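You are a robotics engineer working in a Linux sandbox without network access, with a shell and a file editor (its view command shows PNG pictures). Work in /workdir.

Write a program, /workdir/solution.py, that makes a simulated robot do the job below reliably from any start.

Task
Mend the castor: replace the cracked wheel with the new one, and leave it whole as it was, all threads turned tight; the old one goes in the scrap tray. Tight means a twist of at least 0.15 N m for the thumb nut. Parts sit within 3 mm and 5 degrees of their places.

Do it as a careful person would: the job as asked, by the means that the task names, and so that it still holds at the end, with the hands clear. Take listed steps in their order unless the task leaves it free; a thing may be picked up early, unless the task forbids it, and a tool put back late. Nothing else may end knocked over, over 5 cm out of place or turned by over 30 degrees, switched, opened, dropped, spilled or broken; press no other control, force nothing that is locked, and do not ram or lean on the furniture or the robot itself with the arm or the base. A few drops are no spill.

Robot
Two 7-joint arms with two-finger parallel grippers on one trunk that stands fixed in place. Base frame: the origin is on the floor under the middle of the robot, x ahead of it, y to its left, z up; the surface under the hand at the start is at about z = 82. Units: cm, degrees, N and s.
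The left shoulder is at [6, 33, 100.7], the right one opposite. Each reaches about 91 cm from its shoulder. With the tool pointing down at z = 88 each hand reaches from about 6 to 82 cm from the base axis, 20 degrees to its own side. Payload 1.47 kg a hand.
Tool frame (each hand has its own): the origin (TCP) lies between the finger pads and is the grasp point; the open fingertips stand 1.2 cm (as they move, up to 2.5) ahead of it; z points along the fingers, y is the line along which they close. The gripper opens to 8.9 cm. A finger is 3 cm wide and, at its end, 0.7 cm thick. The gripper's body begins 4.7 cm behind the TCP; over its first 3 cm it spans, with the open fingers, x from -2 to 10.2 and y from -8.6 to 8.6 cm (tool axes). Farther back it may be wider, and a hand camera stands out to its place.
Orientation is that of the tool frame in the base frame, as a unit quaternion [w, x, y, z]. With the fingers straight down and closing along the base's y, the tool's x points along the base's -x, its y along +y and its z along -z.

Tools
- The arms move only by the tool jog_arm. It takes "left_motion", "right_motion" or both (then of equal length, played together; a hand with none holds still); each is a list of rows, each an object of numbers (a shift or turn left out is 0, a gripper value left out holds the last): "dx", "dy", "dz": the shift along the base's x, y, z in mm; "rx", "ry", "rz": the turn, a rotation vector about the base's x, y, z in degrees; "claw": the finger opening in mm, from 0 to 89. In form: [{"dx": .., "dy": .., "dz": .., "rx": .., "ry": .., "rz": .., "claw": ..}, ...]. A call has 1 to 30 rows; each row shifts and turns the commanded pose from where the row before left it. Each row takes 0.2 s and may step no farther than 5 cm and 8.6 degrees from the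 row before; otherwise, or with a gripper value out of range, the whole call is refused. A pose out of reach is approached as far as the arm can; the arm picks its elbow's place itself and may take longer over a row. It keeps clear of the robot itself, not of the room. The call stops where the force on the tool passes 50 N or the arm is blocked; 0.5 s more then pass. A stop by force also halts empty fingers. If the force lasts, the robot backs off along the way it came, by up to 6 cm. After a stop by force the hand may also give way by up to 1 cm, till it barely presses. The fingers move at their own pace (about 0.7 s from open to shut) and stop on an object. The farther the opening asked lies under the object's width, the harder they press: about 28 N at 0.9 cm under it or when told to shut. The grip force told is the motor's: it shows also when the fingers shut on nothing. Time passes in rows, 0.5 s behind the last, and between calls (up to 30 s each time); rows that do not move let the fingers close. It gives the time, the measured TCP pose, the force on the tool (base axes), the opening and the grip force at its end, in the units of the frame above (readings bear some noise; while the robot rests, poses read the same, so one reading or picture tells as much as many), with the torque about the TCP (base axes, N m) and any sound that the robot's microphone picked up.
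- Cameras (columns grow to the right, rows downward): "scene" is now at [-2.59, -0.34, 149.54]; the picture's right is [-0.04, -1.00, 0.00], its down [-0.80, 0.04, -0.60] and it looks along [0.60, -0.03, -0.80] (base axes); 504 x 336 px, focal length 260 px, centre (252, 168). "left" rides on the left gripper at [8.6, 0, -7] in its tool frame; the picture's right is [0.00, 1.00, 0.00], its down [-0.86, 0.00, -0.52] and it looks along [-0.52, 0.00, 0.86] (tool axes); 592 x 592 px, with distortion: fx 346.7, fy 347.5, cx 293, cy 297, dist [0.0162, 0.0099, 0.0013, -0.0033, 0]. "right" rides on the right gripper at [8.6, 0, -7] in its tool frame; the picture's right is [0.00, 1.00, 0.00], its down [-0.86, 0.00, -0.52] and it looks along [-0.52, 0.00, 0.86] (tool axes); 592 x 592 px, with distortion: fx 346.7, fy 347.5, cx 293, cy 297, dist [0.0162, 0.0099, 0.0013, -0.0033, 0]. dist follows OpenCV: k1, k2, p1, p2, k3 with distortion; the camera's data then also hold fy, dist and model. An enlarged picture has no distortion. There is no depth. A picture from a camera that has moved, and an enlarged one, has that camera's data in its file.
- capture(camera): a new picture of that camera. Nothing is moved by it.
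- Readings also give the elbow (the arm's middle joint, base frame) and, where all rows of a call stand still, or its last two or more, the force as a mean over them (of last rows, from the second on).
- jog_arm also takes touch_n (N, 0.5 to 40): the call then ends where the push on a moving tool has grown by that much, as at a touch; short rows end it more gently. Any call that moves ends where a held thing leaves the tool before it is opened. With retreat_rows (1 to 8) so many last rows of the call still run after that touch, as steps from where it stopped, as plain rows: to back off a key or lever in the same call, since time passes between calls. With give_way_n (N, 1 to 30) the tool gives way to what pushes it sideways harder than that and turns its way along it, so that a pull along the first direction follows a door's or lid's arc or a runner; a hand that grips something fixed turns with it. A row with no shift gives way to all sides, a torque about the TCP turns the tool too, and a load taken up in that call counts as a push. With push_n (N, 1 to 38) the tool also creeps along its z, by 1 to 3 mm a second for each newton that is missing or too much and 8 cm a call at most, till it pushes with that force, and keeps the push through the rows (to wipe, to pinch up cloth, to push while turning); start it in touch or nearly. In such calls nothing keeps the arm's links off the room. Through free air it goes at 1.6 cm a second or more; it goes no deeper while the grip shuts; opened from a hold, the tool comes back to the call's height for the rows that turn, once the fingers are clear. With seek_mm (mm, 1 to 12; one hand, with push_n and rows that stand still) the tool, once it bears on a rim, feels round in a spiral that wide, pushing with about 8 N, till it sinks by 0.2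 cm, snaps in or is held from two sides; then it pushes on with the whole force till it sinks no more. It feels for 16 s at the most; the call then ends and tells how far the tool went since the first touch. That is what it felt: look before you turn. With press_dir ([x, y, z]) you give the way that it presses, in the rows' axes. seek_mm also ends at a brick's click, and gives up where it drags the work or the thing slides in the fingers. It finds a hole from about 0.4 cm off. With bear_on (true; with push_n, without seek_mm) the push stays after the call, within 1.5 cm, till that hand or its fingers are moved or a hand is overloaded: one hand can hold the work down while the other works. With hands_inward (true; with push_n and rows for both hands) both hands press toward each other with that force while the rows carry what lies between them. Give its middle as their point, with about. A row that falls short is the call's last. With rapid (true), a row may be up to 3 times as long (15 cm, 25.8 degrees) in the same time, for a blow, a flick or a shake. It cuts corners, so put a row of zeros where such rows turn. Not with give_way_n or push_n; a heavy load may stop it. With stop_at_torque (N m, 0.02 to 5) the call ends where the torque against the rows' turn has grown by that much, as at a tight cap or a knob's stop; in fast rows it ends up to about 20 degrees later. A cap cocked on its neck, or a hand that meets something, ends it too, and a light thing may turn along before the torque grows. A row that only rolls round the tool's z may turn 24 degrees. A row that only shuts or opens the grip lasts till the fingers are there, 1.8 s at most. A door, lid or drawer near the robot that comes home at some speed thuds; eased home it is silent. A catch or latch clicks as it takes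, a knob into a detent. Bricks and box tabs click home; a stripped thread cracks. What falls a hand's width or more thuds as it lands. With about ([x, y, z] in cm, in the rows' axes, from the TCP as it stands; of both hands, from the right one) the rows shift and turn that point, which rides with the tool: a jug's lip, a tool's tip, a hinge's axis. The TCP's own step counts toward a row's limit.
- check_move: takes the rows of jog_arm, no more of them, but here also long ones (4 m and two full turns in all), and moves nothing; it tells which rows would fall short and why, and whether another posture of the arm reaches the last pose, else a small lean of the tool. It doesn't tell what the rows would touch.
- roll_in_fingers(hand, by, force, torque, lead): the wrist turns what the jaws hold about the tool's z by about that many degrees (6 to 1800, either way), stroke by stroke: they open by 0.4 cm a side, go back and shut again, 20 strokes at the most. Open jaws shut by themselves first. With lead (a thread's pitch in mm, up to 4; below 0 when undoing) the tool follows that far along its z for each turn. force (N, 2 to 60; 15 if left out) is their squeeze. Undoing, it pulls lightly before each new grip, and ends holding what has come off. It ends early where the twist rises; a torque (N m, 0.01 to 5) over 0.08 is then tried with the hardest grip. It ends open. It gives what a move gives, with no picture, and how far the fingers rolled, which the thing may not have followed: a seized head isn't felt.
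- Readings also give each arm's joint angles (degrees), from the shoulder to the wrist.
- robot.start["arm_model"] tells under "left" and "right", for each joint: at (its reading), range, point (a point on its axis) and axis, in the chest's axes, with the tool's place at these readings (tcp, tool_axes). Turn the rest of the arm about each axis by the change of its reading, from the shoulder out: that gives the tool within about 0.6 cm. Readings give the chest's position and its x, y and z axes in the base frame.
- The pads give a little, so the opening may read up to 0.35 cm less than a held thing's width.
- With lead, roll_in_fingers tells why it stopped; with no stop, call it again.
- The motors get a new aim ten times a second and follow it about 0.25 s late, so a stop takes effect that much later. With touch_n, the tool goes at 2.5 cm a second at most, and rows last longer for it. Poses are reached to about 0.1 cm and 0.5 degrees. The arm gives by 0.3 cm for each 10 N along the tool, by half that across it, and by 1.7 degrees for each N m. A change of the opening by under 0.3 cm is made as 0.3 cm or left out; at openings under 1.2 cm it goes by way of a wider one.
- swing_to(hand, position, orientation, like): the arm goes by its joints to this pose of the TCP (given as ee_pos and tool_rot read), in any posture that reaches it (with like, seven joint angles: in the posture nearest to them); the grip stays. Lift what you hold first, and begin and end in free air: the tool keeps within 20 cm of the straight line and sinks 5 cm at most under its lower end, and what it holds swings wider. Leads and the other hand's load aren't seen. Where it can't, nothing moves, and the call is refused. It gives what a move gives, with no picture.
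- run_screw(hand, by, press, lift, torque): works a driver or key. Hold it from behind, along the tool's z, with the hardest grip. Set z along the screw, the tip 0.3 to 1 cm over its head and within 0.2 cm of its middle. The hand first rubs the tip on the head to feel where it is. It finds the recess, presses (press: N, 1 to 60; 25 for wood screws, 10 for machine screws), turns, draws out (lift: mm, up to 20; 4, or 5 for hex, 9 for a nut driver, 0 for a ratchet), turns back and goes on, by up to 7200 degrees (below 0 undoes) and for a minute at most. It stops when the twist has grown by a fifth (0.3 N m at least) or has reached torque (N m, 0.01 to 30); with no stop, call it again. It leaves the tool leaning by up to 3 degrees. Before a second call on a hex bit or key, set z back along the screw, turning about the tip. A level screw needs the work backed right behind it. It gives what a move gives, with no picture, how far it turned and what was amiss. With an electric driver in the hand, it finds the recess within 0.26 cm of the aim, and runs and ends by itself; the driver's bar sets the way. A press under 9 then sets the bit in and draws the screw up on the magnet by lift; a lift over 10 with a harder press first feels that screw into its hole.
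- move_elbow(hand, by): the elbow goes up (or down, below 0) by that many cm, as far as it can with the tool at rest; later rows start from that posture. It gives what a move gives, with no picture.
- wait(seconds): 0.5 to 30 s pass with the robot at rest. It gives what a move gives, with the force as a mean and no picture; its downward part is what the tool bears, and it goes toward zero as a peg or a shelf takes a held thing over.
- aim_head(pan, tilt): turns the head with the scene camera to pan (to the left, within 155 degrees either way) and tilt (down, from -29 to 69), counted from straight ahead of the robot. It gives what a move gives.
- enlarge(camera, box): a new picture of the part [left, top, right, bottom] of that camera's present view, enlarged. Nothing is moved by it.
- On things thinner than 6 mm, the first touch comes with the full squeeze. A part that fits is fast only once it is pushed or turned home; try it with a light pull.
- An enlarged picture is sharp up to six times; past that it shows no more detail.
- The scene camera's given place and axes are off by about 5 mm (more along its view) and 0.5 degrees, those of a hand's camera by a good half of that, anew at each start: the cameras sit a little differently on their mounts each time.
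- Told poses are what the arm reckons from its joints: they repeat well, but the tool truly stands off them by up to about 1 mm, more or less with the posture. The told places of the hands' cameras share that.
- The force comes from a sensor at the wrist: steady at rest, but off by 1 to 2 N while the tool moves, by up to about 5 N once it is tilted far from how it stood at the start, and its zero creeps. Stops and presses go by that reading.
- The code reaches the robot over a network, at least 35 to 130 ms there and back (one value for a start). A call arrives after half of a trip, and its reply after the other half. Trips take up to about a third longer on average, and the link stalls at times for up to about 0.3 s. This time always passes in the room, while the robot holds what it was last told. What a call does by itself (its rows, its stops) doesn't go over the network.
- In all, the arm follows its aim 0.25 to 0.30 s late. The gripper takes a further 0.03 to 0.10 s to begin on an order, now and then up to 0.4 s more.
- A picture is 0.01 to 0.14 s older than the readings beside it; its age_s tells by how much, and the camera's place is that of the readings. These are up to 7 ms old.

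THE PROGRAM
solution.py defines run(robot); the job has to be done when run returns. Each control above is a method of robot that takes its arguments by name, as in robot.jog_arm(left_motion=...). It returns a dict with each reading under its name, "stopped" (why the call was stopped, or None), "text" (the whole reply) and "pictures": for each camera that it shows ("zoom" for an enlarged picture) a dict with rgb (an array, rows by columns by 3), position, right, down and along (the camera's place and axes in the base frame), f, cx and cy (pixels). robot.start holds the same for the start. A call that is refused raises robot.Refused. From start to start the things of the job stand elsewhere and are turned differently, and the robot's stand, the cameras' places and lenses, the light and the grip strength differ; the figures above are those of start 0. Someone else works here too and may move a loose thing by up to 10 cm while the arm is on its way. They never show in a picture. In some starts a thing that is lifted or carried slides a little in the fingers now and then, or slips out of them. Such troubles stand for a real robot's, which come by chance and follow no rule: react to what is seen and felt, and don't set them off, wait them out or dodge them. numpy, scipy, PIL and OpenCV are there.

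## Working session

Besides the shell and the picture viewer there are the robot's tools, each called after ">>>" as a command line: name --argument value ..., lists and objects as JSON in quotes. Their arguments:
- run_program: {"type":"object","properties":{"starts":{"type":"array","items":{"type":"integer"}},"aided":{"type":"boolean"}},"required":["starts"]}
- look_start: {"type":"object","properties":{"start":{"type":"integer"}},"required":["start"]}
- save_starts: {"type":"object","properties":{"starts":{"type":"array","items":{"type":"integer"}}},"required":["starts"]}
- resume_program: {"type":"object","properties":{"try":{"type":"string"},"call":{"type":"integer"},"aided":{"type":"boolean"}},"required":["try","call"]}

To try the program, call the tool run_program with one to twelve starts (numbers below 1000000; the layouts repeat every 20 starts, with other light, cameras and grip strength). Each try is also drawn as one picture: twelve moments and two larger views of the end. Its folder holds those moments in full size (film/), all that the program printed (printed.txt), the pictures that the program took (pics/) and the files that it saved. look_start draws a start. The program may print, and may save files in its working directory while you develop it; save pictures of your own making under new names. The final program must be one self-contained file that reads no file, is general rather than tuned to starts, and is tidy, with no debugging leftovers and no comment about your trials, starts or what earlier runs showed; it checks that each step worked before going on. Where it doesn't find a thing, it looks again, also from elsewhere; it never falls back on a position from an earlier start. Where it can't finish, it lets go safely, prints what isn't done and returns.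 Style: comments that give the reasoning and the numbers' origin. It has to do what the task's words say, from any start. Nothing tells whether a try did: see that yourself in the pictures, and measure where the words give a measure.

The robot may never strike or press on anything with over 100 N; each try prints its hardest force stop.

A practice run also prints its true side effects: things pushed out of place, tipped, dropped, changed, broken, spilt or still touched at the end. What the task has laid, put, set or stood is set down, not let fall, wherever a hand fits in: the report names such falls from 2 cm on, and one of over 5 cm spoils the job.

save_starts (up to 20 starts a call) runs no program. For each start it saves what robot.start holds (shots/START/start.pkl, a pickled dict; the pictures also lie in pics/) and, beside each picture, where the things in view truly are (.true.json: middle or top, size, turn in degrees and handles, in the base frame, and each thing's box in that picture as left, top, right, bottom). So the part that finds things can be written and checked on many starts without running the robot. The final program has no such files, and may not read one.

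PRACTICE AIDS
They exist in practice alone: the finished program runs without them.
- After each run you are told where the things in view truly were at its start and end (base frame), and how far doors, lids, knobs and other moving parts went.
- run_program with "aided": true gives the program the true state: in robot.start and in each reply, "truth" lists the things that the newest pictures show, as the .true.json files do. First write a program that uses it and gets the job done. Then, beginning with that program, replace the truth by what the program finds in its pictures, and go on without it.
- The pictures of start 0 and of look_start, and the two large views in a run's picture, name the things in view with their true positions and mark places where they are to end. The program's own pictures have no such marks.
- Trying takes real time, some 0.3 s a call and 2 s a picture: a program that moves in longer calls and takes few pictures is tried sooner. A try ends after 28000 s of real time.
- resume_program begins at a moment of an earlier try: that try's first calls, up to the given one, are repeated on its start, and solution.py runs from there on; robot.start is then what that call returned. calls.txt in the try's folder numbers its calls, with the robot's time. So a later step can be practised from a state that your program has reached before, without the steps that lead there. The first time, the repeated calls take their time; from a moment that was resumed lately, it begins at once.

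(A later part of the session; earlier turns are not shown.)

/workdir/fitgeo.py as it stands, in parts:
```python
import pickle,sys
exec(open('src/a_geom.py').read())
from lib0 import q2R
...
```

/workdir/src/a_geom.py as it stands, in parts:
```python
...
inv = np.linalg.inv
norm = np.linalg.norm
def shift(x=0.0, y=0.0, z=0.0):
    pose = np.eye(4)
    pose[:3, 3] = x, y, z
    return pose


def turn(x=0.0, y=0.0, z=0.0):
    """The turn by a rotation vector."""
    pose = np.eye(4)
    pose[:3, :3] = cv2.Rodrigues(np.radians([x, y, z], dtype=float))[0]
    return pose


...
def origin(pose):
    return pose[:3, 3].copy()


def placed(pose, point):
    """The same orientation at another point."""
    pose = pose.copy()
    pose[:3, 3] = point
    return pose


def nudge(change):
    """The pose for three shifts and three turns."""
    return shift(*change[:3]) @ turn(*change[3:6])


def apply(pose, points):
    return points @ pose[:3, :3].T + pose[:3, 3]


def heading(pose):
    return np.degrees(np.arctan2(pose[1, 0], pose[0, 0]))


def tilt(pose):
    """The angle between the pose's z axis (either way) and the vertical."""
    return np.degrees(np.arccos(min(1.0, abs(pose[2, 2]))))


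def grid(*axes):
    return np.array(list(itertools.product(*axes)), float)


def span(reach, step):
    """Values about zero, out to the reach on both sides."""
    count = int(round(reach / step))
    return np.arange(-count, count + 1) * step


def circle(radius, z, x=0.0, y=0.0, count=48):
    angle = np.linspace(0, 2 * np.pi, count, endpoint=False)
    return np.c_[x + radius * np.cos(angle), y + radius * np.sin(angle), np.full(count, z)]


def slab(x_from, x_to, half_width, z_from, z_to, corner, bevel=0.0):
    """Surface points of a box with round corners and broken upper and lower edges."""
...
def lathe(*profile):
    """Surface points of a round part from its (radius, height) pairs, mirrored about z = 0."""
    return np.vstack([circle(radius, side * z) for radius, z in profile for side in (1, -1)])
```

```bash
cd /workdir && python3 - <<'E'
s=open('src/a_geom.py').read()
s=s.replace('''def heading(pose):
    return np.degrees(np.arctan2(pose[1, 0], pose[0, 0]))
''','''def heading(pose):
    """How far the pose is turned about the vertical."""
    return np.degrees(np.arctan2(pose[1, 0] - pose[0, 1], pose[0, 0] + pose[1, 1]))


def wrap(angle, about=0.0):
    return (angle - about + 180) % 360 - 180 + about


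def apart(one, other):
    """The level distance between two poses."""
    return norm(one[:2, 3] - other[:2, 3])
''')
open('src/a_geom.py','w').write(s)
E
cat > src/b_models.py <<'E'


# ---------------------------------------------------------------------------
# The things of the job. Their sizes were measured from pictures taken all
# round them. From here on, z = 0 is the top of the bench.
# ---------------------------------------------------------------------------

STUD_TOP = 6.8      # the castor lies on its side, so that its axle is an upright stud
LEAD_IN = 0.33      # how far the nut slips over the stud before the thread begins
PITCH_MM = 1.25     # M8
TRAY_FLOOR = 0.4


class Piece:
    """A convex solid: its surface points, the sharp lines on its upper face, and
    per colour some spots (point and normal) that should show that colour."""

    def __init__(self, hull, lines=(), **spots):
        self.hull, self.lines, self.spots = hull, lines, spots

    def shifted(self, by):
        return Piece(self.hull + by, [line + by for line in self.lines],
                     **{name: spots + np.r_[by, 0, 0, 0] for name, spots in self.spots.items()})


def on_top(points):
    return np.c_[points, np.tile([0, 0, 1], (len(points), 1))]


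def on_both_faces(points):
    return np.vstack([on_top(points), on_top(points) * [1, 1, -1, 1, 1, -1]])


def on_rim(radius, z, slope):
    """Spots round a round part, with normals that rise (and fall) by the slope."""
    up = np.radians(slope)
    spots = np.c_[circle(radius, z, count=14), circle(np.cos(up), np.sin(up), count=14)]
    return np.vstack([spots, spots * [1, 1, -1, 1, 1, -1]])


class Thing:
    """Something to be found. It looks the same every `period` degrees (0: it is round)."""

    def __init__(self, name, pieces, radius, period):
        self.name, self.pieces, self.radius, self.period = name, pieces, radius, period
        self.pose = None

    def level_turns(self, step):
        return [turn(z=angle) for angle in range(0, self.period or 1, step)]

    def all_turns(self):
        """Every way to lie, lean or stand, some 20 degrees apart."""
        leans = [turn(lean * np.cos(way), lean * np.sin(way))
                 for lean, count in ((0, 1), (20, 6), (42, 10), (65, 14), (90, 16))
                 for way in np.linspace(0, 2 * np.pi, count, endpoint=False)]
        return [lean @ spin for lean in leans for spin in self.level_turns(24)]

    def lowest(self, pose):
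        return apply(pose, self.pieces[0].hull)[:, 2].min()


class Part(Thing):
    """A thing that goes on the stud. Its origin is its middle; `seat` is its pose in the castor."""

    def __init__(self, name, piece, radius, period, width, height, seat):
        super().__init__(name, [piece], radius, period)
        self.width, self.height, self.seat = width, height, seat
        self.fallen = False


class Castor(Thing):
    """The housing with the parts that sit on it. Its origin is on the bench under the stud,
    and x points to the two pins."""

    def __init__(self, parts):
        bare_base = on_top(np.vstack([grid([-3.7, -1, 1.5], [-4.6, 4.6], [1.7]),
                                      grid([-3.8], [-2.5, 2.5], [1.7])]))
        cheek = slab(-1.68, 7, 2.5, 1.7, 2.44, 1.55).clip(None, [5.2, 9, 9])
        self.body = [Piece(slab(-4.5, 6.5, 5.5, 0, 1.72, 0.25, 0.16), light=bare_base),
                     Piece(cheek),
                     Piece(slab(5.3, 6.0, 4.78, 1.7, 4.93, 0.2, 0.16)),     # mounting plate
                     Piece(slab(3.38, 5.18, 2.5, 2.44, 4.88, 0.1, 0.05))]   # block under the pins
        super().__init__("castor", [], 8.0, 360)
        self.mount(parts)

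    def mount(self, parts):
        self.parts = parts
        self.pieces = self.body + [part.pieces[0].shifted(origin(part.seat)) for part in parts]
        top = max([2.7] + [part.seat[2, 3] + part.height / 2 for part in parts])
        if top < STUD_TOP:
            stud = [circle(0.4, top), circle(0.4, STUD_TOP - 0.13), circle(0.28, STUD_TOP)]
            self.pieces.append(Piece(np.vstack(stud)))


def make_wheel(name, tyre):
    piece = Piece(lathe((2.82, 0.15), (2.76, 0.55), (2.52, 0.88), (1.91, 1.09)),
                  [circle(1.91, 1.09), circle(1.11, 1.1), circle(0.43, 1.0)],     # disc, hub, bore
                  **{tyre: np.vstack([on_rim(2.3, 0.95, 70), on_rim(2.8, 0.3, 0)]),
                     "light": on_both_faces(circle(0.8, 1.1, count=8))})
    return Part(name, piece, 2.8, 0, 5.6, 2.2, shift(z=3.8))


def make_plate():
    holes = [circle(0.485, 0.4, -1.75), circle(0.37, 0.4, 2.55, 1.4), circle(0.37, 0.4, 2.55, -1.4)]
    piece = Piece(slab(-3.45, 3.45, 2.5, -0.4, 0.4, 0.7, 0.06), holes,
                  dark=on_both_faces(grid([-2.8, -0.8, 1.2, 2.9], [-1.9, 0, 1.9], [0.4])))
    return Part("cover plate", piece, 4.0, 360, 5.0, 0.8, shift(1.75, 0, 5.3))


def make_nut():
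    # Its side is a mirror, and light only where it faces the ceiling.
    piece = Piece(lathe((1.4, 0.63), (1.3, 0.75)), [circle(1.4, 0.63), circle(0.44, 0.67)],
                  light=np.vstack([on_both_faces(circle(0.9, 0.75, count=10)), on_rim(1.4, 0.3, 0)]))
    return Part("thumb nut", piece, 1.5, 0, 2.8, 1.5, shift(z=6.45))


def make_tray():
    piece = Piece(slab(-5.5, 5.5, 5.5, 0, 2.5, 0.75, 0.09),
                  red=on_top(grid([-4.2, 0, 4.2], [-4.2, 0, 4.2], [1.5])))
    return Thing("scrap tray", [piece], 7.5, 90)
E
cat > src/c_vision.py <<'E'


# ---------------------------------------------------------------------------
# Vision: a thing is where its outline lies on edges and its spots show its colours.
# ---------------------------------------------------------------------------

BENCH_RGB = np.float32([80, 110, 150])      # every picture is balanced to show the bench like this
FOUND = 0.5                                 # right poses score 0.6 and more, wrong ones under 0.4

# How far a fit may shift (cm) and turn (degrees) a thing along and about x, y and z.
LEVEL = np.array([1, 1, 1e-3, 1e-3, 1e-3, 10])
FREE = np.array([1, 1, 1, 20, 20, 20])


def sample(image, pixels):
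    pixels = np.asarray(pixels, np.float32)
    return cv2.remap(image, pixels, None, cv2.INTER_LINEAR)


def colour_masks(rgb):
    """Which pixels show which colour. Ratios to the bench cancel brightness and colour cast."""
    rgb = cv2.GaussianBlur(rgb.astype(np.float32), (0, 0), 1.2) + 2
    red, green, blue = rgb.transpose(2, 0, 1)
    bluish = (blue > 1.4 * red) & (green > 1.1 * red) & (blue > 60)
    if bluish.mean() > 0.02:
        rgb = rgb * BENCH_RGB / np.median(rgb[bluish], axis=0)
    red, green, blue = np.log(rgb).transpose(2, 0, 1)
    blueness, greenness = blue - red, green - (red + blue) / 2
    brightness = np.log(rgb.mean(axis=2) / BENCH_RGB.mean())
    grey = (abs(blueness) < 0.33) & (abs(greenness) < 0.12)
    return {"bench": (blueness > 0.38) & (blueness < 0.9) & (abs(greenness) < 0.12),
            "orange": (blueness < -0.4) & (greenness > -0.12) & (red - green > 0.2),
            "red": (red - green > 0.4) & (greenness < -0.12),
            "beige": grey & (blueness < -0.02),
            "dark": grey & (brightness < 0.2),
            "light": grey & (brightness > 0.05)}


class View:
    """A picture without distortion, the camera's pose, and the pixels that the hand leaves free."""

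    def __init__(self, picture, pose):
        self.pose = pose
        self.focal, self.centre = picture["f"], np.float32([picture["cx"], picture["cy"]]) - 0.5
        self.lab = cv2.cvtColor(picture["rgb"].astype(np.float32) / 255, cv2.COLOR_RGB2Lab)
        self.colours = {name: np.float32(mask) for name, mask in colour_masks(picture["rgb"]).items()}
        self.free = np.zeros(self.lab.shape[:2], np.float32)
        self.free[3:-3, 3:-3] = 1
        self.edges = self.edge_map(1.2)

    def edge_map(self, blur):
        """Per pixel, the squared colour step as a vector at twice its angle (so without a sign)."""
        lab = cv2.GaussianBlur(self.lab, (0, 0), blur) * (2.5 * blur / 8)
        dx, dy = cv2.Sobel(lab, -1, 1, 0), cv2.Sobel(lab, -1, 0, 1)
        return np.dstack([(dx * dx - dy * dy).sum(axis=2), (2 * dx * dy).sum(axis=2)])

    def project(self, points):
        """Pixels of points that are given in the camera's frame."""
        return points[..., :2] * (self.focal / np.maximum(points[..., 2:], 1)) + self.centre

    def pixels(self, points):
        return self.project(apply(inv(self.pose), points))

    def scale(self, point):
        """Pixels to the cm at that point."""
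        return self.focal / norm(point - origin(self.pose))

    def paint(self, image, points, value, margin):
        """Fill the picture of a convex solid, and a margin (cm) round it."""
        polygon = cv2.convexHull(np.int32(self.pixels(points).round()))
        cv2.fillConvexPoly(image, polygon, value)
        cv2.polylines(image, [polygon], True, value, 1 + int(2 * margin * self.scale(points.mean(axis=0))))

    def outline(self, pieces, to_camera, spacing):
        """Points on the pieces' outlines and lines, and their normals in the picture.
        Cameras look from above, so later (higher) pieces hide earlier ones."""
        face = [1, 1, np.sign(inv(to_camera)[2, 3])]
        points, normals = np.zeros((0, 3)), np.zeros((0, 2))
        for piece in pieces:
            flat = self.project(apply(to_camera, piece.hull))
            corners = cv2.convexHull(np.float32(flat), returnPoints=False)[:, 0]
            sides = np.roll(flat[corners], -1, axis=0) - flat[corners]
            outward = sides[:, ::-1] * [1, -1] / (norm(sides, axis=1)[:, None] + 1e-9)
            beyond = self.project(apply(to_camera, points)) @ outward.T - (flat[corners] * outward).sum(axis=1)
            shown = beyond.max(axis=1) > 2
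            points, normals = points[shown], normals[shown]
            for loop in [piece.hull[corners]] + [line * face for line in piece.lines]:
                loop = np.vstack([loop, loop[:1]])
                length = np.r_[0, np.cumsum(norm(np.diff(loop, axis=0), axis=1))]
                at = np.linspace(0, length[-1], max(8, int(length[-1] / spacing)), endpoint=False)
                new = np.column_stack([np.interp(at, length, column) for column in loop.T])
                flat = self.project(apply(to_camera, new))
                along = np.roll(flat, -1, axis=0) - np.roll(flat, 1, axis=0)
                points = np.vstack([points, new])
                normals = np.vstack([normals, along[:, ::-1] * [1, -1] / (norm(along, axis=1)[:, None] + 1e-9)])
        return points, normals

    def match(self, pieces, to_camera, reach):
        """For each outline point, the best edge within the reach (cm) across the outline:
        points, normals, how far off the edge is (pixels), how clear it is, and whether it is in view."""
        points, normals = self.outline(pieces, to_camera, 0.15)
        flat = self.project(apply(to_camera, points))
        reach = max(2, int(round(reach * self.focal / norm(origin(to_camera)))))
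        steps = np.arange(-reach - 1, reach + 2)
        edges = sample(self.edges, flat[:, None] + normals[:, None] * steps[:, None])
        strength = np.sqrt(np.maximum(0, (edges * doubled(normals)[:, None]).sum(axis=2)))
        before, here, after = strength[:, :-2], strength[:, 1:-1], strength[:, 2:]
        peaks = here * ((here >= before) & (here > after))
        best = np.arange(len(flat)), (np.sqrt(peaks) * np.exp(-0.5 * (steps[1:-1] / reach) ** 2)).argmax(axis=1)
        between = (after - before)[best] / np.maximum(2 * (2 * here - before - after)[best], 1e-6)
        in_view = sample(self.free, flat[None])[0]
        clear = np.clip((peaks[best] - 1.5) / 4, 0, 1)     # grain makes steps of 1 to 2 in Lab
        return points, normals, steps[1:-1][best[1]] + between.clip(-0.5, 0.5), clear * in_view, in_view

    def spots(self, pieces, pose):
        """Per colour, the spots that face both the ceiling's light and this camera."""
        to_eye = origin(self.pose) - origin(pose)
        between = to_eye / norm(to_eye) + [0, 0, 0.5]
        between = pose[:3, :3].T @ between / norm(between)
        for piece in pieces:
            for colour, spots in piece.spots.items():
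                facing = spots[:, 3:] @ between > 0.55
                if facing.any():
                    yield colour, spots[facing, :3]

    def spread(self, points, turned, places):
        """The pixels of a turned thing's points, for each of many places."""
        to_camera = inv(self.pose)
        offsets = np.float32(points @ (to_camera @ turned)[:3, :3].T)
        return self.project(np.float32(apply(to_camera, places))[:, None] + offsets)


def doubled(normals):
    return np.c_[normals[:, 0] ** 2 - normals[:, 1] ** 2, 2 * normals[:, 0] * normals[:, 1]]


def colour_score(pieces, views, turned, places):
    """For each place, the share of the spots in view that show their colour (the least of any colour)."""
    right, seen, count = {}, {}, {}
    for view in views:
        for colour, spots in view.spots(pieces, placed(turned, places.mean(axis=0))):
            pixels = view.spread(spots, turned, places)
            free = sample(view.free, pixels)
            right[colour] = right.get(colour, 0) + (sample(view.colours[colour], pixels) * free).sum(axis=1)
            seen[colour] = seen.get(colour, 0) + free.sum(axis=1)
            count[colour] = count.get(colour, 0) + len(spots)
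    if not count:
        return np.zeros(len(places))
    return sum(right.values()) / np.maximum(sum(seen.values()), 0.3 * sum(count.values()))


def score(thing, views, pose):
    """How well the pictures bear a pose out, from 0 to 1."""
    on_edge = seen = count = 0
    for view in views:
        _, _, off, clear, in_view = view.match(thing.pieces, inv(view.pose) @ pose, 0.12)
        on_edge += (clear * (abs(off) < max(1.5, 0.08 * view.scale(origin(pose))))).sum()
        seen, count = seen + in_view.sum(), count + len(off)
    colour = colour_score(thing.pieces, views, pose, origin(pose)[None])[0]
    return on_edge / max(seen, 0.3 * count) * min(1.0, colour / 0.8)


def adjust(pieces, views, to_camera, leeway, reaches, first=None):
    """The values for which the outlines, at to_camera(values, view), lie best on the edges.
    Robust least squares, with edges sought within ever shorter reaches; `first` may give
    each view a pose of its own for the first search."""
    values = np.zeros(len(leeway))
    for reach in reaches:
        matches, clear = [], []
        for view, pose in zip(views, first or [to_camera(values, view) for view in views]):
            points, normals, off, weight, _ = view.match(pieces, pose, reach)
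            edges = view.project(apply(pose, points)) + normals * off[:, None]
            matches.append((view, points, normals * pose[2, 3] / view.focal, edges))
            clear.append(weight)

        def misses(trial):
            return np.concatenate([((view.project(apply(to_camera(trial, view), points)) - edges) * normals).sum(axis=1)
                                   for view, points, normals, edges in matches])

        # Neighbouring points err alike: a view counts as 25 measurements good to 0.03 cm.
        clear = np.concatenate(clear)
        clear = clear * 25 * len(views) / max(25, clear.sum()) / 0.03 ** 2
        miss = misses(values)
        slopes = np.column_stack([(misses(values + 1e-3 * unit) - miss) / 1e-3 for unit in np.eye(len(values))])
        left = 0 * miss if first else miss
        for _ in range(4):
            weights = clear / (1 + (3 * left / reach) ** 2)
            step = np.linalg.solve(slopes.T @ (slopes * weights[:, None]) + np.diag(leeway ** -2.0),
                                   -slopes.T @ (weights * miss) - values / leeway ** 2)
            left = miss + slopes @ step
        values, first = values + step, None
    return values


def refine(thing, views, pose, leeway, axes=np.eye(4), reaches=(0.4, 0.3, 0.2, 0.12, 0.08)):
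    """The best pose nearby; the leeway is meant along and about the given axes."""
    axes = placed(axes, origin(pose))
    rest = inv(axes) @ pose
    values = adjust(thing.pieces, views, lambda trial, view: inv(view.pose) @ axes @ nudge(trial) @ rest,
                    leeway, reaches)
    return axes @ nudge(values) @ rest


def find(thing, views, turns, places, leeway, axes=np.eye(4), blur=0.15):
    """Try every turn at every place, refine the likeliest, and return the best pose, or None."""
    middle = places.mean(axis=0)
    directions = []
    for view in views:
        edges = view.edge_map(max(1.0, blur * view.scale(middle)))
        directions.append(edges * (view.free / (norm(edges, axis=2) + 30))[..., None])

    # The outline depends on the line of sight, so it is made anew for each square of 9 cm.
    squares = np.round((places[:, :2] - middle[:2]) / 9) @ [1, 1000]
    guesses = []
    for square, turned in itertools.product(np.unique(squares), turns):
        here = places[squares == square]
        here = here[here[:, 2] + thing.lowest(placed(turned, 0)) > -0.4]
        colour = colour_score(thing.pieces, views, turned, here) if len(here) else np.zeros(0)
        here, colour = here[colour > 0.5], colour[colour > 0.5]
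        if len(here):
            fit = 0
            for view, edges in zip(views, directions):
                pose = placed(turned, here.mean(axis=0))
                points, normals = view.outline(thing.pieces, inv(view.pose) @ pose, thing.radius / 7)
                fit += (sample(edges, view.spread(points, turned, here)) * doubled(normals)).mean(axis=(1, 2))
            best = np.argmax(fit * colour)
            guesses.append((fit[best] * colour[best], placed(turned, here[best])))

    tried, best, best_score = [], None, FOUND
    for _, guess in sorted(guesses, key=lambda guess: -guess[0]):
        if len(tried) < 8 and not any(apart(guess, other) < 1 and norm(guess[:3, :3] - other[:3, :3]) < 0.6
                                      for other in tried):
            tried.append(guess)
            pose = refine(thing, views, guess, leeway, axes)
            rating = score(thing, views, pose)
            if rating > best_score:
                best, best_score = pose, rating
    return best


def coloured_places(thing, views, places):
    """Those places round which the pictures show enough of the thing's main colour."""
    colour = next(iter(thing.pieces[0].spots))
    shares, seen = 0, 0
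    for view in views:
        size = max(3, int(1.4 * thing.radius * view.scale(places.mean(axis=0))))
        share = cv2.blur(view.colours[colour] * view.free, (size, size))
        free = cv2.blur(view.free, (size, size), borderType=cv2.BORDER_CONSTANT)
        pixels = view.pixels(places).round().astype(int)
        inside = ((pixels >= 0) & (pixels < free.shape[::-1])).all(axis=1)
        columns, rows = (pixels * inside[:, None]).T
        shares, seen = shares + share[rows, columns] * inside, seen + free[rows, columns] * inside
    return places[shares > 0.2 * np.maximum(seen, 0.3)]


def find_lying(thing, views, middle, reach, height=None):
    """Find a thing that lies level within the reach of a point; on the bench, unless a height is given."""
    height = -thing.lowest(np.eye(4)) if height is None else height
    step = 0.2 + 0.05 * thing.radius
    places = grid(middle[0] + span(reach, step), middle[1] + span(reach, step), [height])
    places = coloured_places(thing, views, places)
    if len(places):
        return find(thing, views, thing.level_turns(10), places, LEVEL, blur=step / 2)
    return None
E
cat > devlib.py <<'E'
import pickle,json,time,glob,sys
from PIL import Image
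for f in sorted(glob.glob('src/*.py')): exec(compile(open(f).read(),f,'exec'))
def told(pic,bench=82):
    T=np.eye(4); T[:3,:3]=Rotation.from_matrix(np.c_[pic['right'],pic['down'],pic['along']]).as_matrix(); T[:3,3]=pic['position']; T[2,3]-=bench; return T
def mkview(pic,pose):
    v=View(pic,pose); v.rgb=pic['rgb']; return v
def draw(v,items):
    im=(v.rgb*(0.6+0.4*v.free[...,None])).astype('u1')
    for th,pose in items:
        if pose is None: continue
        T=inv(v.pose)@pose; P=v.outline(th.pieces,T,0.15)[0]
        for q in v.project(apply(T,P)): cv2.circle(im,tuple((q*16).round().astype(int)),10,(0,255,0),-1,cv2.LINE_AA,4)
    return im
def sheet(ims,cols,size=None,out='pics/a.png'):
    ims=[Image.fromarray(i) for i in ims]
    if size: ims=[i.resize((size,int(size*i.height/i.width)),Image.LANCZOS) for i in ims]
    w=max(i.width for i in ims);h=max(i.height for i in ims)
    M=Image.new('RGB',(w*cols,h*((len(ims)+cols-1)//cols)))
    for k,i in enumerate(ims): M.paste(i,(w*(k%cols),h*(k//cols)))
    M.save(out)
def ps(p): return None if p is None else f'{np.round(origin(p),2)} h{heading(p):.1f} t{tilt(p):.1f}'
E
cat > t2.py <<'E'
exec(open('devlib.py').read())
old,new,plate,nut,tray=make_wheel('old','beige'),make_wheel('new','orange'),make_plate(),make_nut(),make_tray()
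FOUND=0.05
D=pickle.load(open('geo.pkl','rb')); C=nudge(np.load('x.npy')[:6])
th=dict(whole=(Castor([old,plate,nut]),[48,2]),bare=(Castor([]),[48,2]),tray=(tray,[48,20]),plate=(plate,[35,11]),nut=(nut,[37,-3]),wheel=(new,[52,-17]))
for i,d in enumerate(D[:33]):
    if i%2 and i<20: continue
    v=mkview(d['pic'],told(d['pic'],82.05)@C); t,m=th[d['tag']]; t0=time.time()
    p=find_lying(t,[v],m,5)
    print(d['tag'],ps(p),p is not None and round(score(t,[v],p),2),p is not None and colour_score(t.pieces,[v],p,origin(p)[None]).round(2),round(time.time()-t0,2))
for s in range(20):
    d=pickle.load(open(f'shots/{s}/start.pkl','rb')); pic=d['pictures']['scene']; v=mkview(pic,told(pic))
    T={t['name']:t for t in json.load(open(f'shots/{s}/pics/000_scene.true.json'))['things']}
    o=[]
    for t,n in ((th['whole'][0],'thumb nut'),(tray,'scrap tray'),(new,'wheel')):
        t0=time.time(); p=find_lying(t,[v],[48,0],40)
        o.append(f"{None if p is None else (np.round(origin(p)[:2]-T[n]['centre'][:2],1).tolist(),round(heading(p)),round(float(score(t,[v],p)),2))} {time.time()-t0:.1f}s")
    print(s,*o)
E
python3 t2.py
```

```text
whole [48.04  2.06 -0.  ] h-0.0 t0.0 0.73 [0.67] 0.37
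whole [48.07  2.08 -0.  ] h-0.0 t0.0 0.84 [0.69] 0.35
whole None False False 0.09
whole [48.08  2.07 -0.  ] h-0.0 t0.0 0.63 [0.61] 0.33
whole [48.08  2.05 -0.  ] h0.1 t0.0 0.65 [0.58] 0.38
whole [48.05  2.08 -0.  ] h-0.0 t0.0 0.66 [0.59] 0.27
bare [48.04  2.06  0.  ] h0.2 t0.0 0.97 [1.] 0.36
bare [48.02  2.03  0.  ] h0.2 t0.0 0.77 [1.] 0.35
bare [48.03  2.08 -0.  ] h0.2 t0.0 0.81 [1.] 0.28
tray [48.35 20.1   0.  ] h-0.0 t0.0 0.61 [1.] 0.11
tray [48.06 20.08  0.  ] h-0.0 t0.0 1.0 [0.89] 0.11
plate [37.09  7.05  0.4 ] h0.3 t0.0 1.0 [1.] 0.14
plate [36.74  7.8   0.4 ] h-0.2 t0.0 1.0 [1.] 0.13
plate [34.73 11.8   0.4 ] h-1.0 t0.0 1.0 [1.] 0.14
plate [34.7  11.79  0.4 ] h-0.9 t0.0 1.0 [1.] 0.13
nut [37.05 -3.    0.75] h1.1 t0.0 0.99 [1.] 0.06
nut [37.05 -3.    0.75] h-0.2 t0.0 0.92 [1.] 0.06
nut [37.06 -2.99  0.75] h-0.3 t0.0 0.91 [1.] 0.05
nut [37.05 -2.95  0.75] h0.4 t0.0 0.98 [1.] 0.05
wheel [ 52.78 -17.68   1.09] h0.9 t0.0 0.94 [1.] 0.05
wheel [ 52.76 -17.68   1.09] h0.0 t0.0 1.0 [1.] 0.05
wheel [ 52.76 -17.74   1.09] h0.3 t0.0 1.0 [1.] 0.05
wheel [ 52.79 -17.72   1.09] h-0.6 t0.0 0.96 [1.] 0.05
0 ([-0.4, 0.3], 0, 0.57) 3.1s ([-0.6, 0.2], 3, 0.83) 0.1s ([-0.3, 0.4], 0, 0.76) 0.0s
1 ([0.8, 0.4], -2, 0.63) 2.6s ([0.9, 1.0], 0, 0.88) 0.1s ([0.6, 0.2], 1, 0.73) 0.0s
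2 ([1.2, -0.7], 0, 0.57) 3.0s ([-1.5, -0.4], 90, 0.82) 0.1s ([0.4, -0.7], 1, 0.71) 0.0s
3 ([0.1, 0.3], 0, 0.54) 3.2s ([0.7, 0.4], 0, 0.96) 0.1s ([0.1, 0.4], 0, 0.68) 0.0s
4 ([0.3, -0.5], 0, 0.49) 1.3s ([0.7, -0.3], 91, 0.9) 0.1s ([0.4, -0.5], 0, 0.55) 0.0s
5 ([-0.4, -0.5], 0, 0.59) 2.8s ([0.1, -0.4], 0, 0.9) 0.1s ([-0.1, -0.6], 0, 0.59) 0.0s
6 ([0.9, 0.2], 0, 0.64) 2.7s ([0.2, 0.3], 89, 0.78) 0.1s ([0.3, 0.3], 0, 0.65) 0.0s
7 ([-0.7, 0.0], 0, 0.57) 2.8s ([-0.8, -0.1], 1, 0.77) 0.1s ([-0.9, 0.1], 0, 0.57) 0.0s
8 ([0.6, 0.5], -1, 0.56) 3.3s ([-0.5, 0.7], 91, 0.79) 0.1s ([0.0, 0.3], -1, 0.45) 0.0s
9 ([-0.5, 0.4], 0, 0.54) 3.3s ([-0.7, 0.3], 0, 0.77) 0.1s ([-0.7, 0.5], 0, 0.6) 0.0s
10 ([-0.2, 0.6], 1, 0.7) 2.8s ([-0.3, 0.9], 0, 0.87) 0.1s ([-0.2, 0.5], 0, 0.7) 0.0s
11 ([0.7, -0.5], 0, 0.53) 2.4s ([1.2, -0.4], 1, 0.84) 0.1s ([0.6, -0.4], 0, 0.56) 0.0s
12 ([0.4, 0.3], 1, 0.68) 2.9s ([0.7, 0.6], 0, 0.9) 0.1s ([0.1, 0.4], 0, 0.61) 0.0s
13 ([0.6, 0.2], -1, 0.62) 2.3s ([0.5, 0.4], 1, 0.88) 0.1s ([1.0, -0.0], -1, 0.68) 0.0s
14 ([1.5, -0.1], 0, 0.64) 2.9s ([1.0, 0.3], 0, 0.89) 0.1s ([0.7, -0.3], -2, 0.71) 0.0s
15 ([-0.3, -1.1], 0, 0.59) 3.8s ([-0.6, -1.0], 0, 0.86) 0.1s ([-1.2, -1.2], -2, 0.68) 0.0s
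16 ([0.1, 0.1], 1, 0.57) 2.2s ([-0.6, -0.0], 3, 0.79) 0.1s ([-0.3, 0.3], 0, 0.67) 0.0s
17 ([-0.8, -0.3], 0, 0.55) 3.1s ([-0.3, 0.0], 0, 0.88) 0.1s ([-0.4, -0.5], 0, 0.65) 0.0s
18 ([-0.1, 0.1], 49, 0.51) 3.1s ([0.1, -0.4], 45, 0.7) 0.1s ([-0.5, -0.1], -2, 0.59) 0.0s
19 ([0.1, -0.7], -1, 0.62) 2.3s ([0.4, -0.8], 1, 0.81) 0.1s ([0.1, -0.6], 0, 0.8) 0.0s
```

```bash
cd /workdir && ls -la . src runs shots | head -120 && cat src/a_geom.py src/b_models.py
```

```text
.:
total 37152
drwxr-xr-x  7 agent agent     4096 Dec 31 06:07 .
drwxr-xr-x 22 root  root      4096 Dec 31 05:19 ..
-rw-r--r--  1 agent agent      758 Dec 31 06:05 G.pkl
-rw-r--r--  1 agent agent     1197 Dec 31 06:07 devlib.py
-rw-r--r--  1 agent agent     7038 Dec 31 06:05 fitgeo.py
-rw-r--r--  1 agent agent 37969411 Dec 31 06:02 geo.pkl
-rw-r--r--  1 agent agent     3435 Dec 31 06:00 lib0.py
-rw-r--r--  1 agent agent      513 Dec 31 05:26 mont.py
drwxr-xr-x  2 agent agent     4096 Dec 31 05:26 pics
drwxr-xr-x 14 agent agent     4096 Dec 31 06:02 runs
drwxr-xr-x 22 agent agent     4096 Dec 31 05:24 shots
-rw-r--r--  1 agent agent     3658 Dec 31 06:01 solution.py
drwxr-xr-x  2 agent agent     4096 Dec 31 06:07 src
drwxr-xr-x  3 agent agent     4096 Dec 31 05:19 start0
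-rw-r--r--  1 agent agent      962 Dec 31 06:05 t1.py
-rw-r--r--  1 agent agent     1260 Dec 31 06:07 t2.py
-rw-r--r--  1 agent agent      655 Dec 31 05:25 truthtab.py
-rw-r--r--  1 agent agent      464 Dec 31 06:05 x.npy

runs:
total 56
drwxr-xr-x 14 agent agent 4096 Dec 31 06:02 .
drwxr-xr-x  7 agent agent 4096 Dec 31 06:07 ..
drwxr-xr-x  4 agent agent 4096 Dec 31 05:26 002_start0
drwxr-xr-x  4 agent agent 4096 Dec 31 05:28 003_start0
drwxr-xr-x  4 agent agent 4096 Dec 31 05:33 004_start0
drwxr-xr-x  4 agent agent 4096 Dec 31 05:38 005_start0
drwxr-xr-x  4 agent agent 4096 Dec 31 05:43 006_start0
drwxr-xr-x  4 agent agent 4096 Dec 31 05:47 007_start0
drwxr-xr-x  4 agent agent 4096 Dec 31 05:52 008_start0
drwxr-xr-x  4 agent agent 4096 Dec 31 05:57 009_start0
drwxr-xr-x  4 agent agent 4096 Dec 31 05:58 010_start0
drwxr-xr-x  4 agent agent 4096 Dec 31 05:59 011_start0
drwxr-xr-x  4 agent agent 4096 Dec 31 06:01 012_start0
drwxr-xr-x  4 agent agent 4096 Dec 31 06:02 013_start0

shots:
total 88
drwxr-xr-x 22 agent agent 4096 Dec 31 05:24 .
drwxr-xr-x  7 agent agent 4096 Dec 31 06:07 ..
drwxr-xr-x  3 agent agent 4096 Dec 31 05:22 0
drwxr-xr-x  3 agent agent 4096 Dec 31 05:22 1
drwxr-xr-x  3 agent agent 4096 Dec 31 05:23 10
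drwxr-xr-x  3 agent agent 4096 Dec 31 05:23 11
drwxr-xr-x  3 agent agent 4096 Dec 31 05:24 12
drwxr-xr-x  3 agent agent 4096 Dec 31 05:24 13
drwxr-xr-x  3 agent agent 4096 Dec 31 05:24 14
drwxr-xr-x  3 agent agent 4096 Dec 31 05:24 15
drwxr-xr-x  3 agent agent 4096 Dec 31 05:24 16
drwxr-xr-x  3 agent agent 4096 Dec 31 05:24 17
drwxr-xr-x  3 agent agent 4096 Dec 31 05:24 18
drwxr-xr-x  3 agent agent 4096 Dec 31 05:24 19
drwxr-xr-x  3 agent agent 4096 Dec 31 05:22 2
drwxr-xr-x  3 agent agent 4096 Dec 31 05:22 3
drwxr-xr-x  3 agent agent 4096 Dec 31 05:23 4
drwxr-xr-x  3 agent agent 4096 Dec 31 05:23 5
drwxr-xr-x  3 agent agent 4096 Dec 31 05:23 6
drwxr-xr-x  3 agent agent 4096 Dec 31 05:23 7
drwxr-xr-x  3 agent agent 4096 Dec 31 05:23 8
drwxr-xr-x  3 agent agent 4096 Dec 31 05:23 9

src:
total 36
drwxr-xr-x 2 agent agent  4096 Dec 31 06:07 .
drwxr-xr-x 7 agent agent  4096 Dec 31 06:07 ..
-rw-r--r-- 1 agent agent  2827 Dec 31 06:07 a_geom.py
-rw-r--r-- 1 agent agent  5256 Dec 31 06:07 b_models.py
-rw-r--r-- 1 agent agent 14140 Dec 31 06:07 c_vision.py
import itertools

import cv2
import numpy as np
from scipy.spatial.transform import Rotation


# ---------------------------------------------------------------------------
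# Frames: every pose is a 4 x 4 matrix, in cm; angles are in degrees.
# ---------------------------------------------------------------------------

inv = np.linalg.inv
norm = np.linalg.norm


def shift(x=0.0, y=0.0, z=0.0):
    pose = np.eye(4)
    pose[:3, 3] = x, y, z
    return pose


def turn(x=0.0, y=0.0, z=0.0):
    """The turn by a rotation vector."""
    pose = np.eye(4)
    pose[:3, :3] = cv2.Rodrigues(np.radians([x, y, z], dtype=float))[0]
    return pose


def turn_vector(pose):
    return Rotation.from_matrix(pose[:3, :3]).as_rotvec(degrees=True)


def origin(pose):
    return pose[:3, 3].copy()


def placed(pose, point):
    """The same orientation at another point."""
    pose = pose.copy()
    pose[:3, 3] = point
    return pose


def nudge(change):
    """The pose for three shifts and three turns."""
    return shift(*change[:3]) @ turn(*change[3:6])


def apply(pose, points):
    return points @ pose[:3, :3].T + pose[:3, 3]


def heading(pose):
    """How far the pose is turned about the vertical."""
    return np.degrees(np.arctan2(pose[1, 0] - pose[0, 1], pose[0, 0] + pose[1, 1]))


def wrap(angle, about=0.0):
    return (angle - about + 180) % 360 - 180 + about


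def apart(one, other):
    """The level distance between two poses."""
    return norm(one[:2, 3] - other[:2, 3])


def tilt(pose):
    """The angle between the pose's z axis (either way) and the vertical."""
    return np.degrees(np.arccos(min(1.0, abs(pose[2, 2]))))


def grid(*axes):
    return np.array(list(itertools.product(*axes)), float)


def span(reach, step):
    """Values about zero, out to the reach on both sides."""
    count = int(round(reach / step))
    return np.arange(-count, count + 1) * step


def circle(radius, z, x=0.0, y=0.0, count=48):
    angle = np.linspace(0, 2 * np.pi, count, endpoint=False)
    return np.c_[x + radius * np.cos(angle), y + radius * np.sin(angle), np.full(count, z)]


def slab(x_from, x_to, half_width, z_from, z_to, corner, bevel=0.0):
    """Surface points of a box with round corners and broken upper and lower edges."""
    rings = ((corner - bevel, z_from), (corner, z_from + bevel),
             (corner, z_to - bevel), (corner - bevel, z_to))
    return np.vstack([circle(radius, z, x, y, 16)
                      for x in (x_from + corner, x_to - corner)
                      for y in (corner - half_width, half_width - corner)
                      for radius, z in rings])


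def lathe(*profile):
    """Surface points of a round part from its (radius, height) pairs, mirrored about z = 0."""
    return np.vstack([circle(radius, side * z) for radius, z in profile for side in (1, -1)])


# ---------------------------------------------------------------------------
# The things of the job. Their sizes were measured from pictures taken all
# round them. From here on, z = 0 is the top of the bench.
# ---------------------------------------------------------------------------

STUD_TOP = 6.8      # the castor lies on its side, so that its axle is an upright stud
LEAD_IN = 0.33      # how far the nut slips over the stud before the thread begins
PITCH_MM = 1.25     # M8
TRAY_FLOOR = 0.4


class Piece:
    """A convex solid: its surface points, the sharp lines on its upper face, and
    per colour some spots (point and normal) that should show that colour."""

    def __init__(self, hull, lines=(), **spots):
        self.hull, self.lines, self.spots = hull, lines, spots

    def shifted(self, by):
        return Piece(self.hull + by, [line + by for line in self.lines],
                     **{name: spots + np.r_[by, 0, 0, 0] for name, spots in self.spots.items()})


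def on_top(points):
    return np.c_[points, np.tile([0, 0, 1], (len(points), 1))]


def on_both_faces(points):
    return np.vstack([on_top(points), on_top(points) * [1, 1, -1, 1, 1, -1]])


def on_rim(radius, z, slope):
    """Spots round a round part, with normals that rise (and fall) by the slope."""
    up = np.radians(slope)
    spots = np.c_[circle(radius, z, count=14), circle(np.cos(up), np.sin(up), count=14)]
    return np.vstack([spots, spots * [1, 1, -1, 1, 1, -1]])


class Thing:
    """Something to be found. It looks the same every `period` degrees (0: it is round)."""

    def __init__(self, name, pieces, radius, period):
        self.name, self.pieces, self.radius, self.period = name, pieces, radius, period
        self.pose = None

    def level_turns(self, step):
        return [turn(z=angle) for angle in range(0, self.period or 1, step)]

    def all_turns(self):
        """Every way to lie, lean or stand, some 20 degrees apart."""
        leans = [turn(lean * np.cos(way), lean * np.sin(way))
                 for lean, count in ((0, 1), (20, 6), (42, 10), (65, 14), (90, 16))
                 for way in np.linspace(0, 2 * np.pi, count, endpoint=False)]
        return [lean @ spin for lean in leans for spin in self.level_turns(24)]

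    def lowest(self, pose):
        return apply(pose, self.pieces[0].hull)[:, 2].min()


class Part(Thing):
    """A thing that goes on the stud. Its origin is its middle; `seat` is its pose in the castor."""

    def __init__(self, name, piece, radius, period, width, height, seat):
        super().__init__(name, [piece], radius, period)
        self.width, self.height, self.seat = width, height, seat
        self.fallen = False


class Castor(Thing):
    """The housing with the parts that sit on it. Its origin is on the bench under the stud,
    and x points to the two pins."""

    def __init__(self, parts):
        bare_base = on_top(np.vstack([grid([-3.7, -1, 1.5], [-4.6, 4.6], [1.7]),
                                      grid([-3.8], [-2.5, 2.5], [1.7])]))
        cheek = slab(-1.68, 7, 2.5, 1.7, 2.44, 1.55).clip(None, [5.2, 9, 9])
        self.body = [Piece(slab(-4.5, 6.5, 5.5, 0, 1.72, 0.25, 0.16), light=bare_base),
                     Piece(cheek),
                     Piece(slab(5.3, 6.0, 4.78, 1.7, 4.93, 0.2, 0.16)),     # mounting plate
                     Piece(slab(3.38, 5.18, 2.5, 2.44, 4.88, 0.1, 0.05))]   # block under the pins
        super().__init__("castor", [], 8.0, 360)
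        self.mount(parts)

    def mount(self, parts):
        self.parts = parts
        self.pieces = self.body + [part.pieces[0].shifted(origin(part.seat)) for part in parts]
        top = max([2.7] + [part.seat[2, 3] + part.height / 2 for part in parts])
        if top < STUD_TOP:
            stud = [circle(0.4, top), circle(0.4, STUD_TOP - 0.13), circle(0.28, STUD_TOP)]
            self.pieces.append(Piece(np.vstack(stud)))


def make_wheel(name, tyre):
    piece = Piece(lathe((2.82, 0.15), (2.76, 0.55), (2.52, 0.88), (1.91, 1.09)),
                  [circle(1.91, 1.09), circle(1.11, 1.1), circle(0.43, 1.0)],     # disc, hub, bore
                  **{tyre: np.vstack([on_rim(2.3, 0.95, 70), on_rim(2.8, 0.3, 0)]),
                     "light": on_both_faces(circle(0.8, 1.1, count=8))})
    return Part(name, piece, 2.8, 0, 5.6, 2.2, shift(z=3.8))


def make_plate():
    holes = [circle(0.485, 0.4, -1.75), circle(0.37, 0.4, 2.55, 1.4), circle(0.37, 0.4, 2.55, -1.4)]
    piece = Piece(slab(-3.45, 3.45, 2.5, -0.4, 0.4, 0.7, 0.06), holes,
                  dark=on_both_faces(grid([-2.8, -0.8, 1.2, 2.9], [-1.9, 0, 1.9], [0.4])))
    return Part("cover plate", piece, 4.0, 360, 5.0, 0.8, shift(1.75, 0, 5.3))


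def make_nut():
    # Its side is a mirror, and light only where it faces the ceiling.
    piece = Piece(lathe((1.4, 0.63), (1.3, 0.75)), [circle(1.4, 0.63), circle(0.44, 0.67)],
                  light=np.vstack([on_both_faces(circle(0.9, 0.75, count=10)), on_rim(1.4, 0.3, 0)]))
    return Part("thumb nut", piece, 1.5, 0, 2.8, 1.5, shift(z=6.45))


def make_tray():
    piece = Piece(slab(-5.5, 5.5, 5.5, 0, 2.5, 0.75, 0.09),
                  red=on_top(grid([-4.2, 0, 4.2], [-4.2, 0, 4.2], [1.5])))
    return Thing("scrap tray", [piece], 7.5, 90)
```

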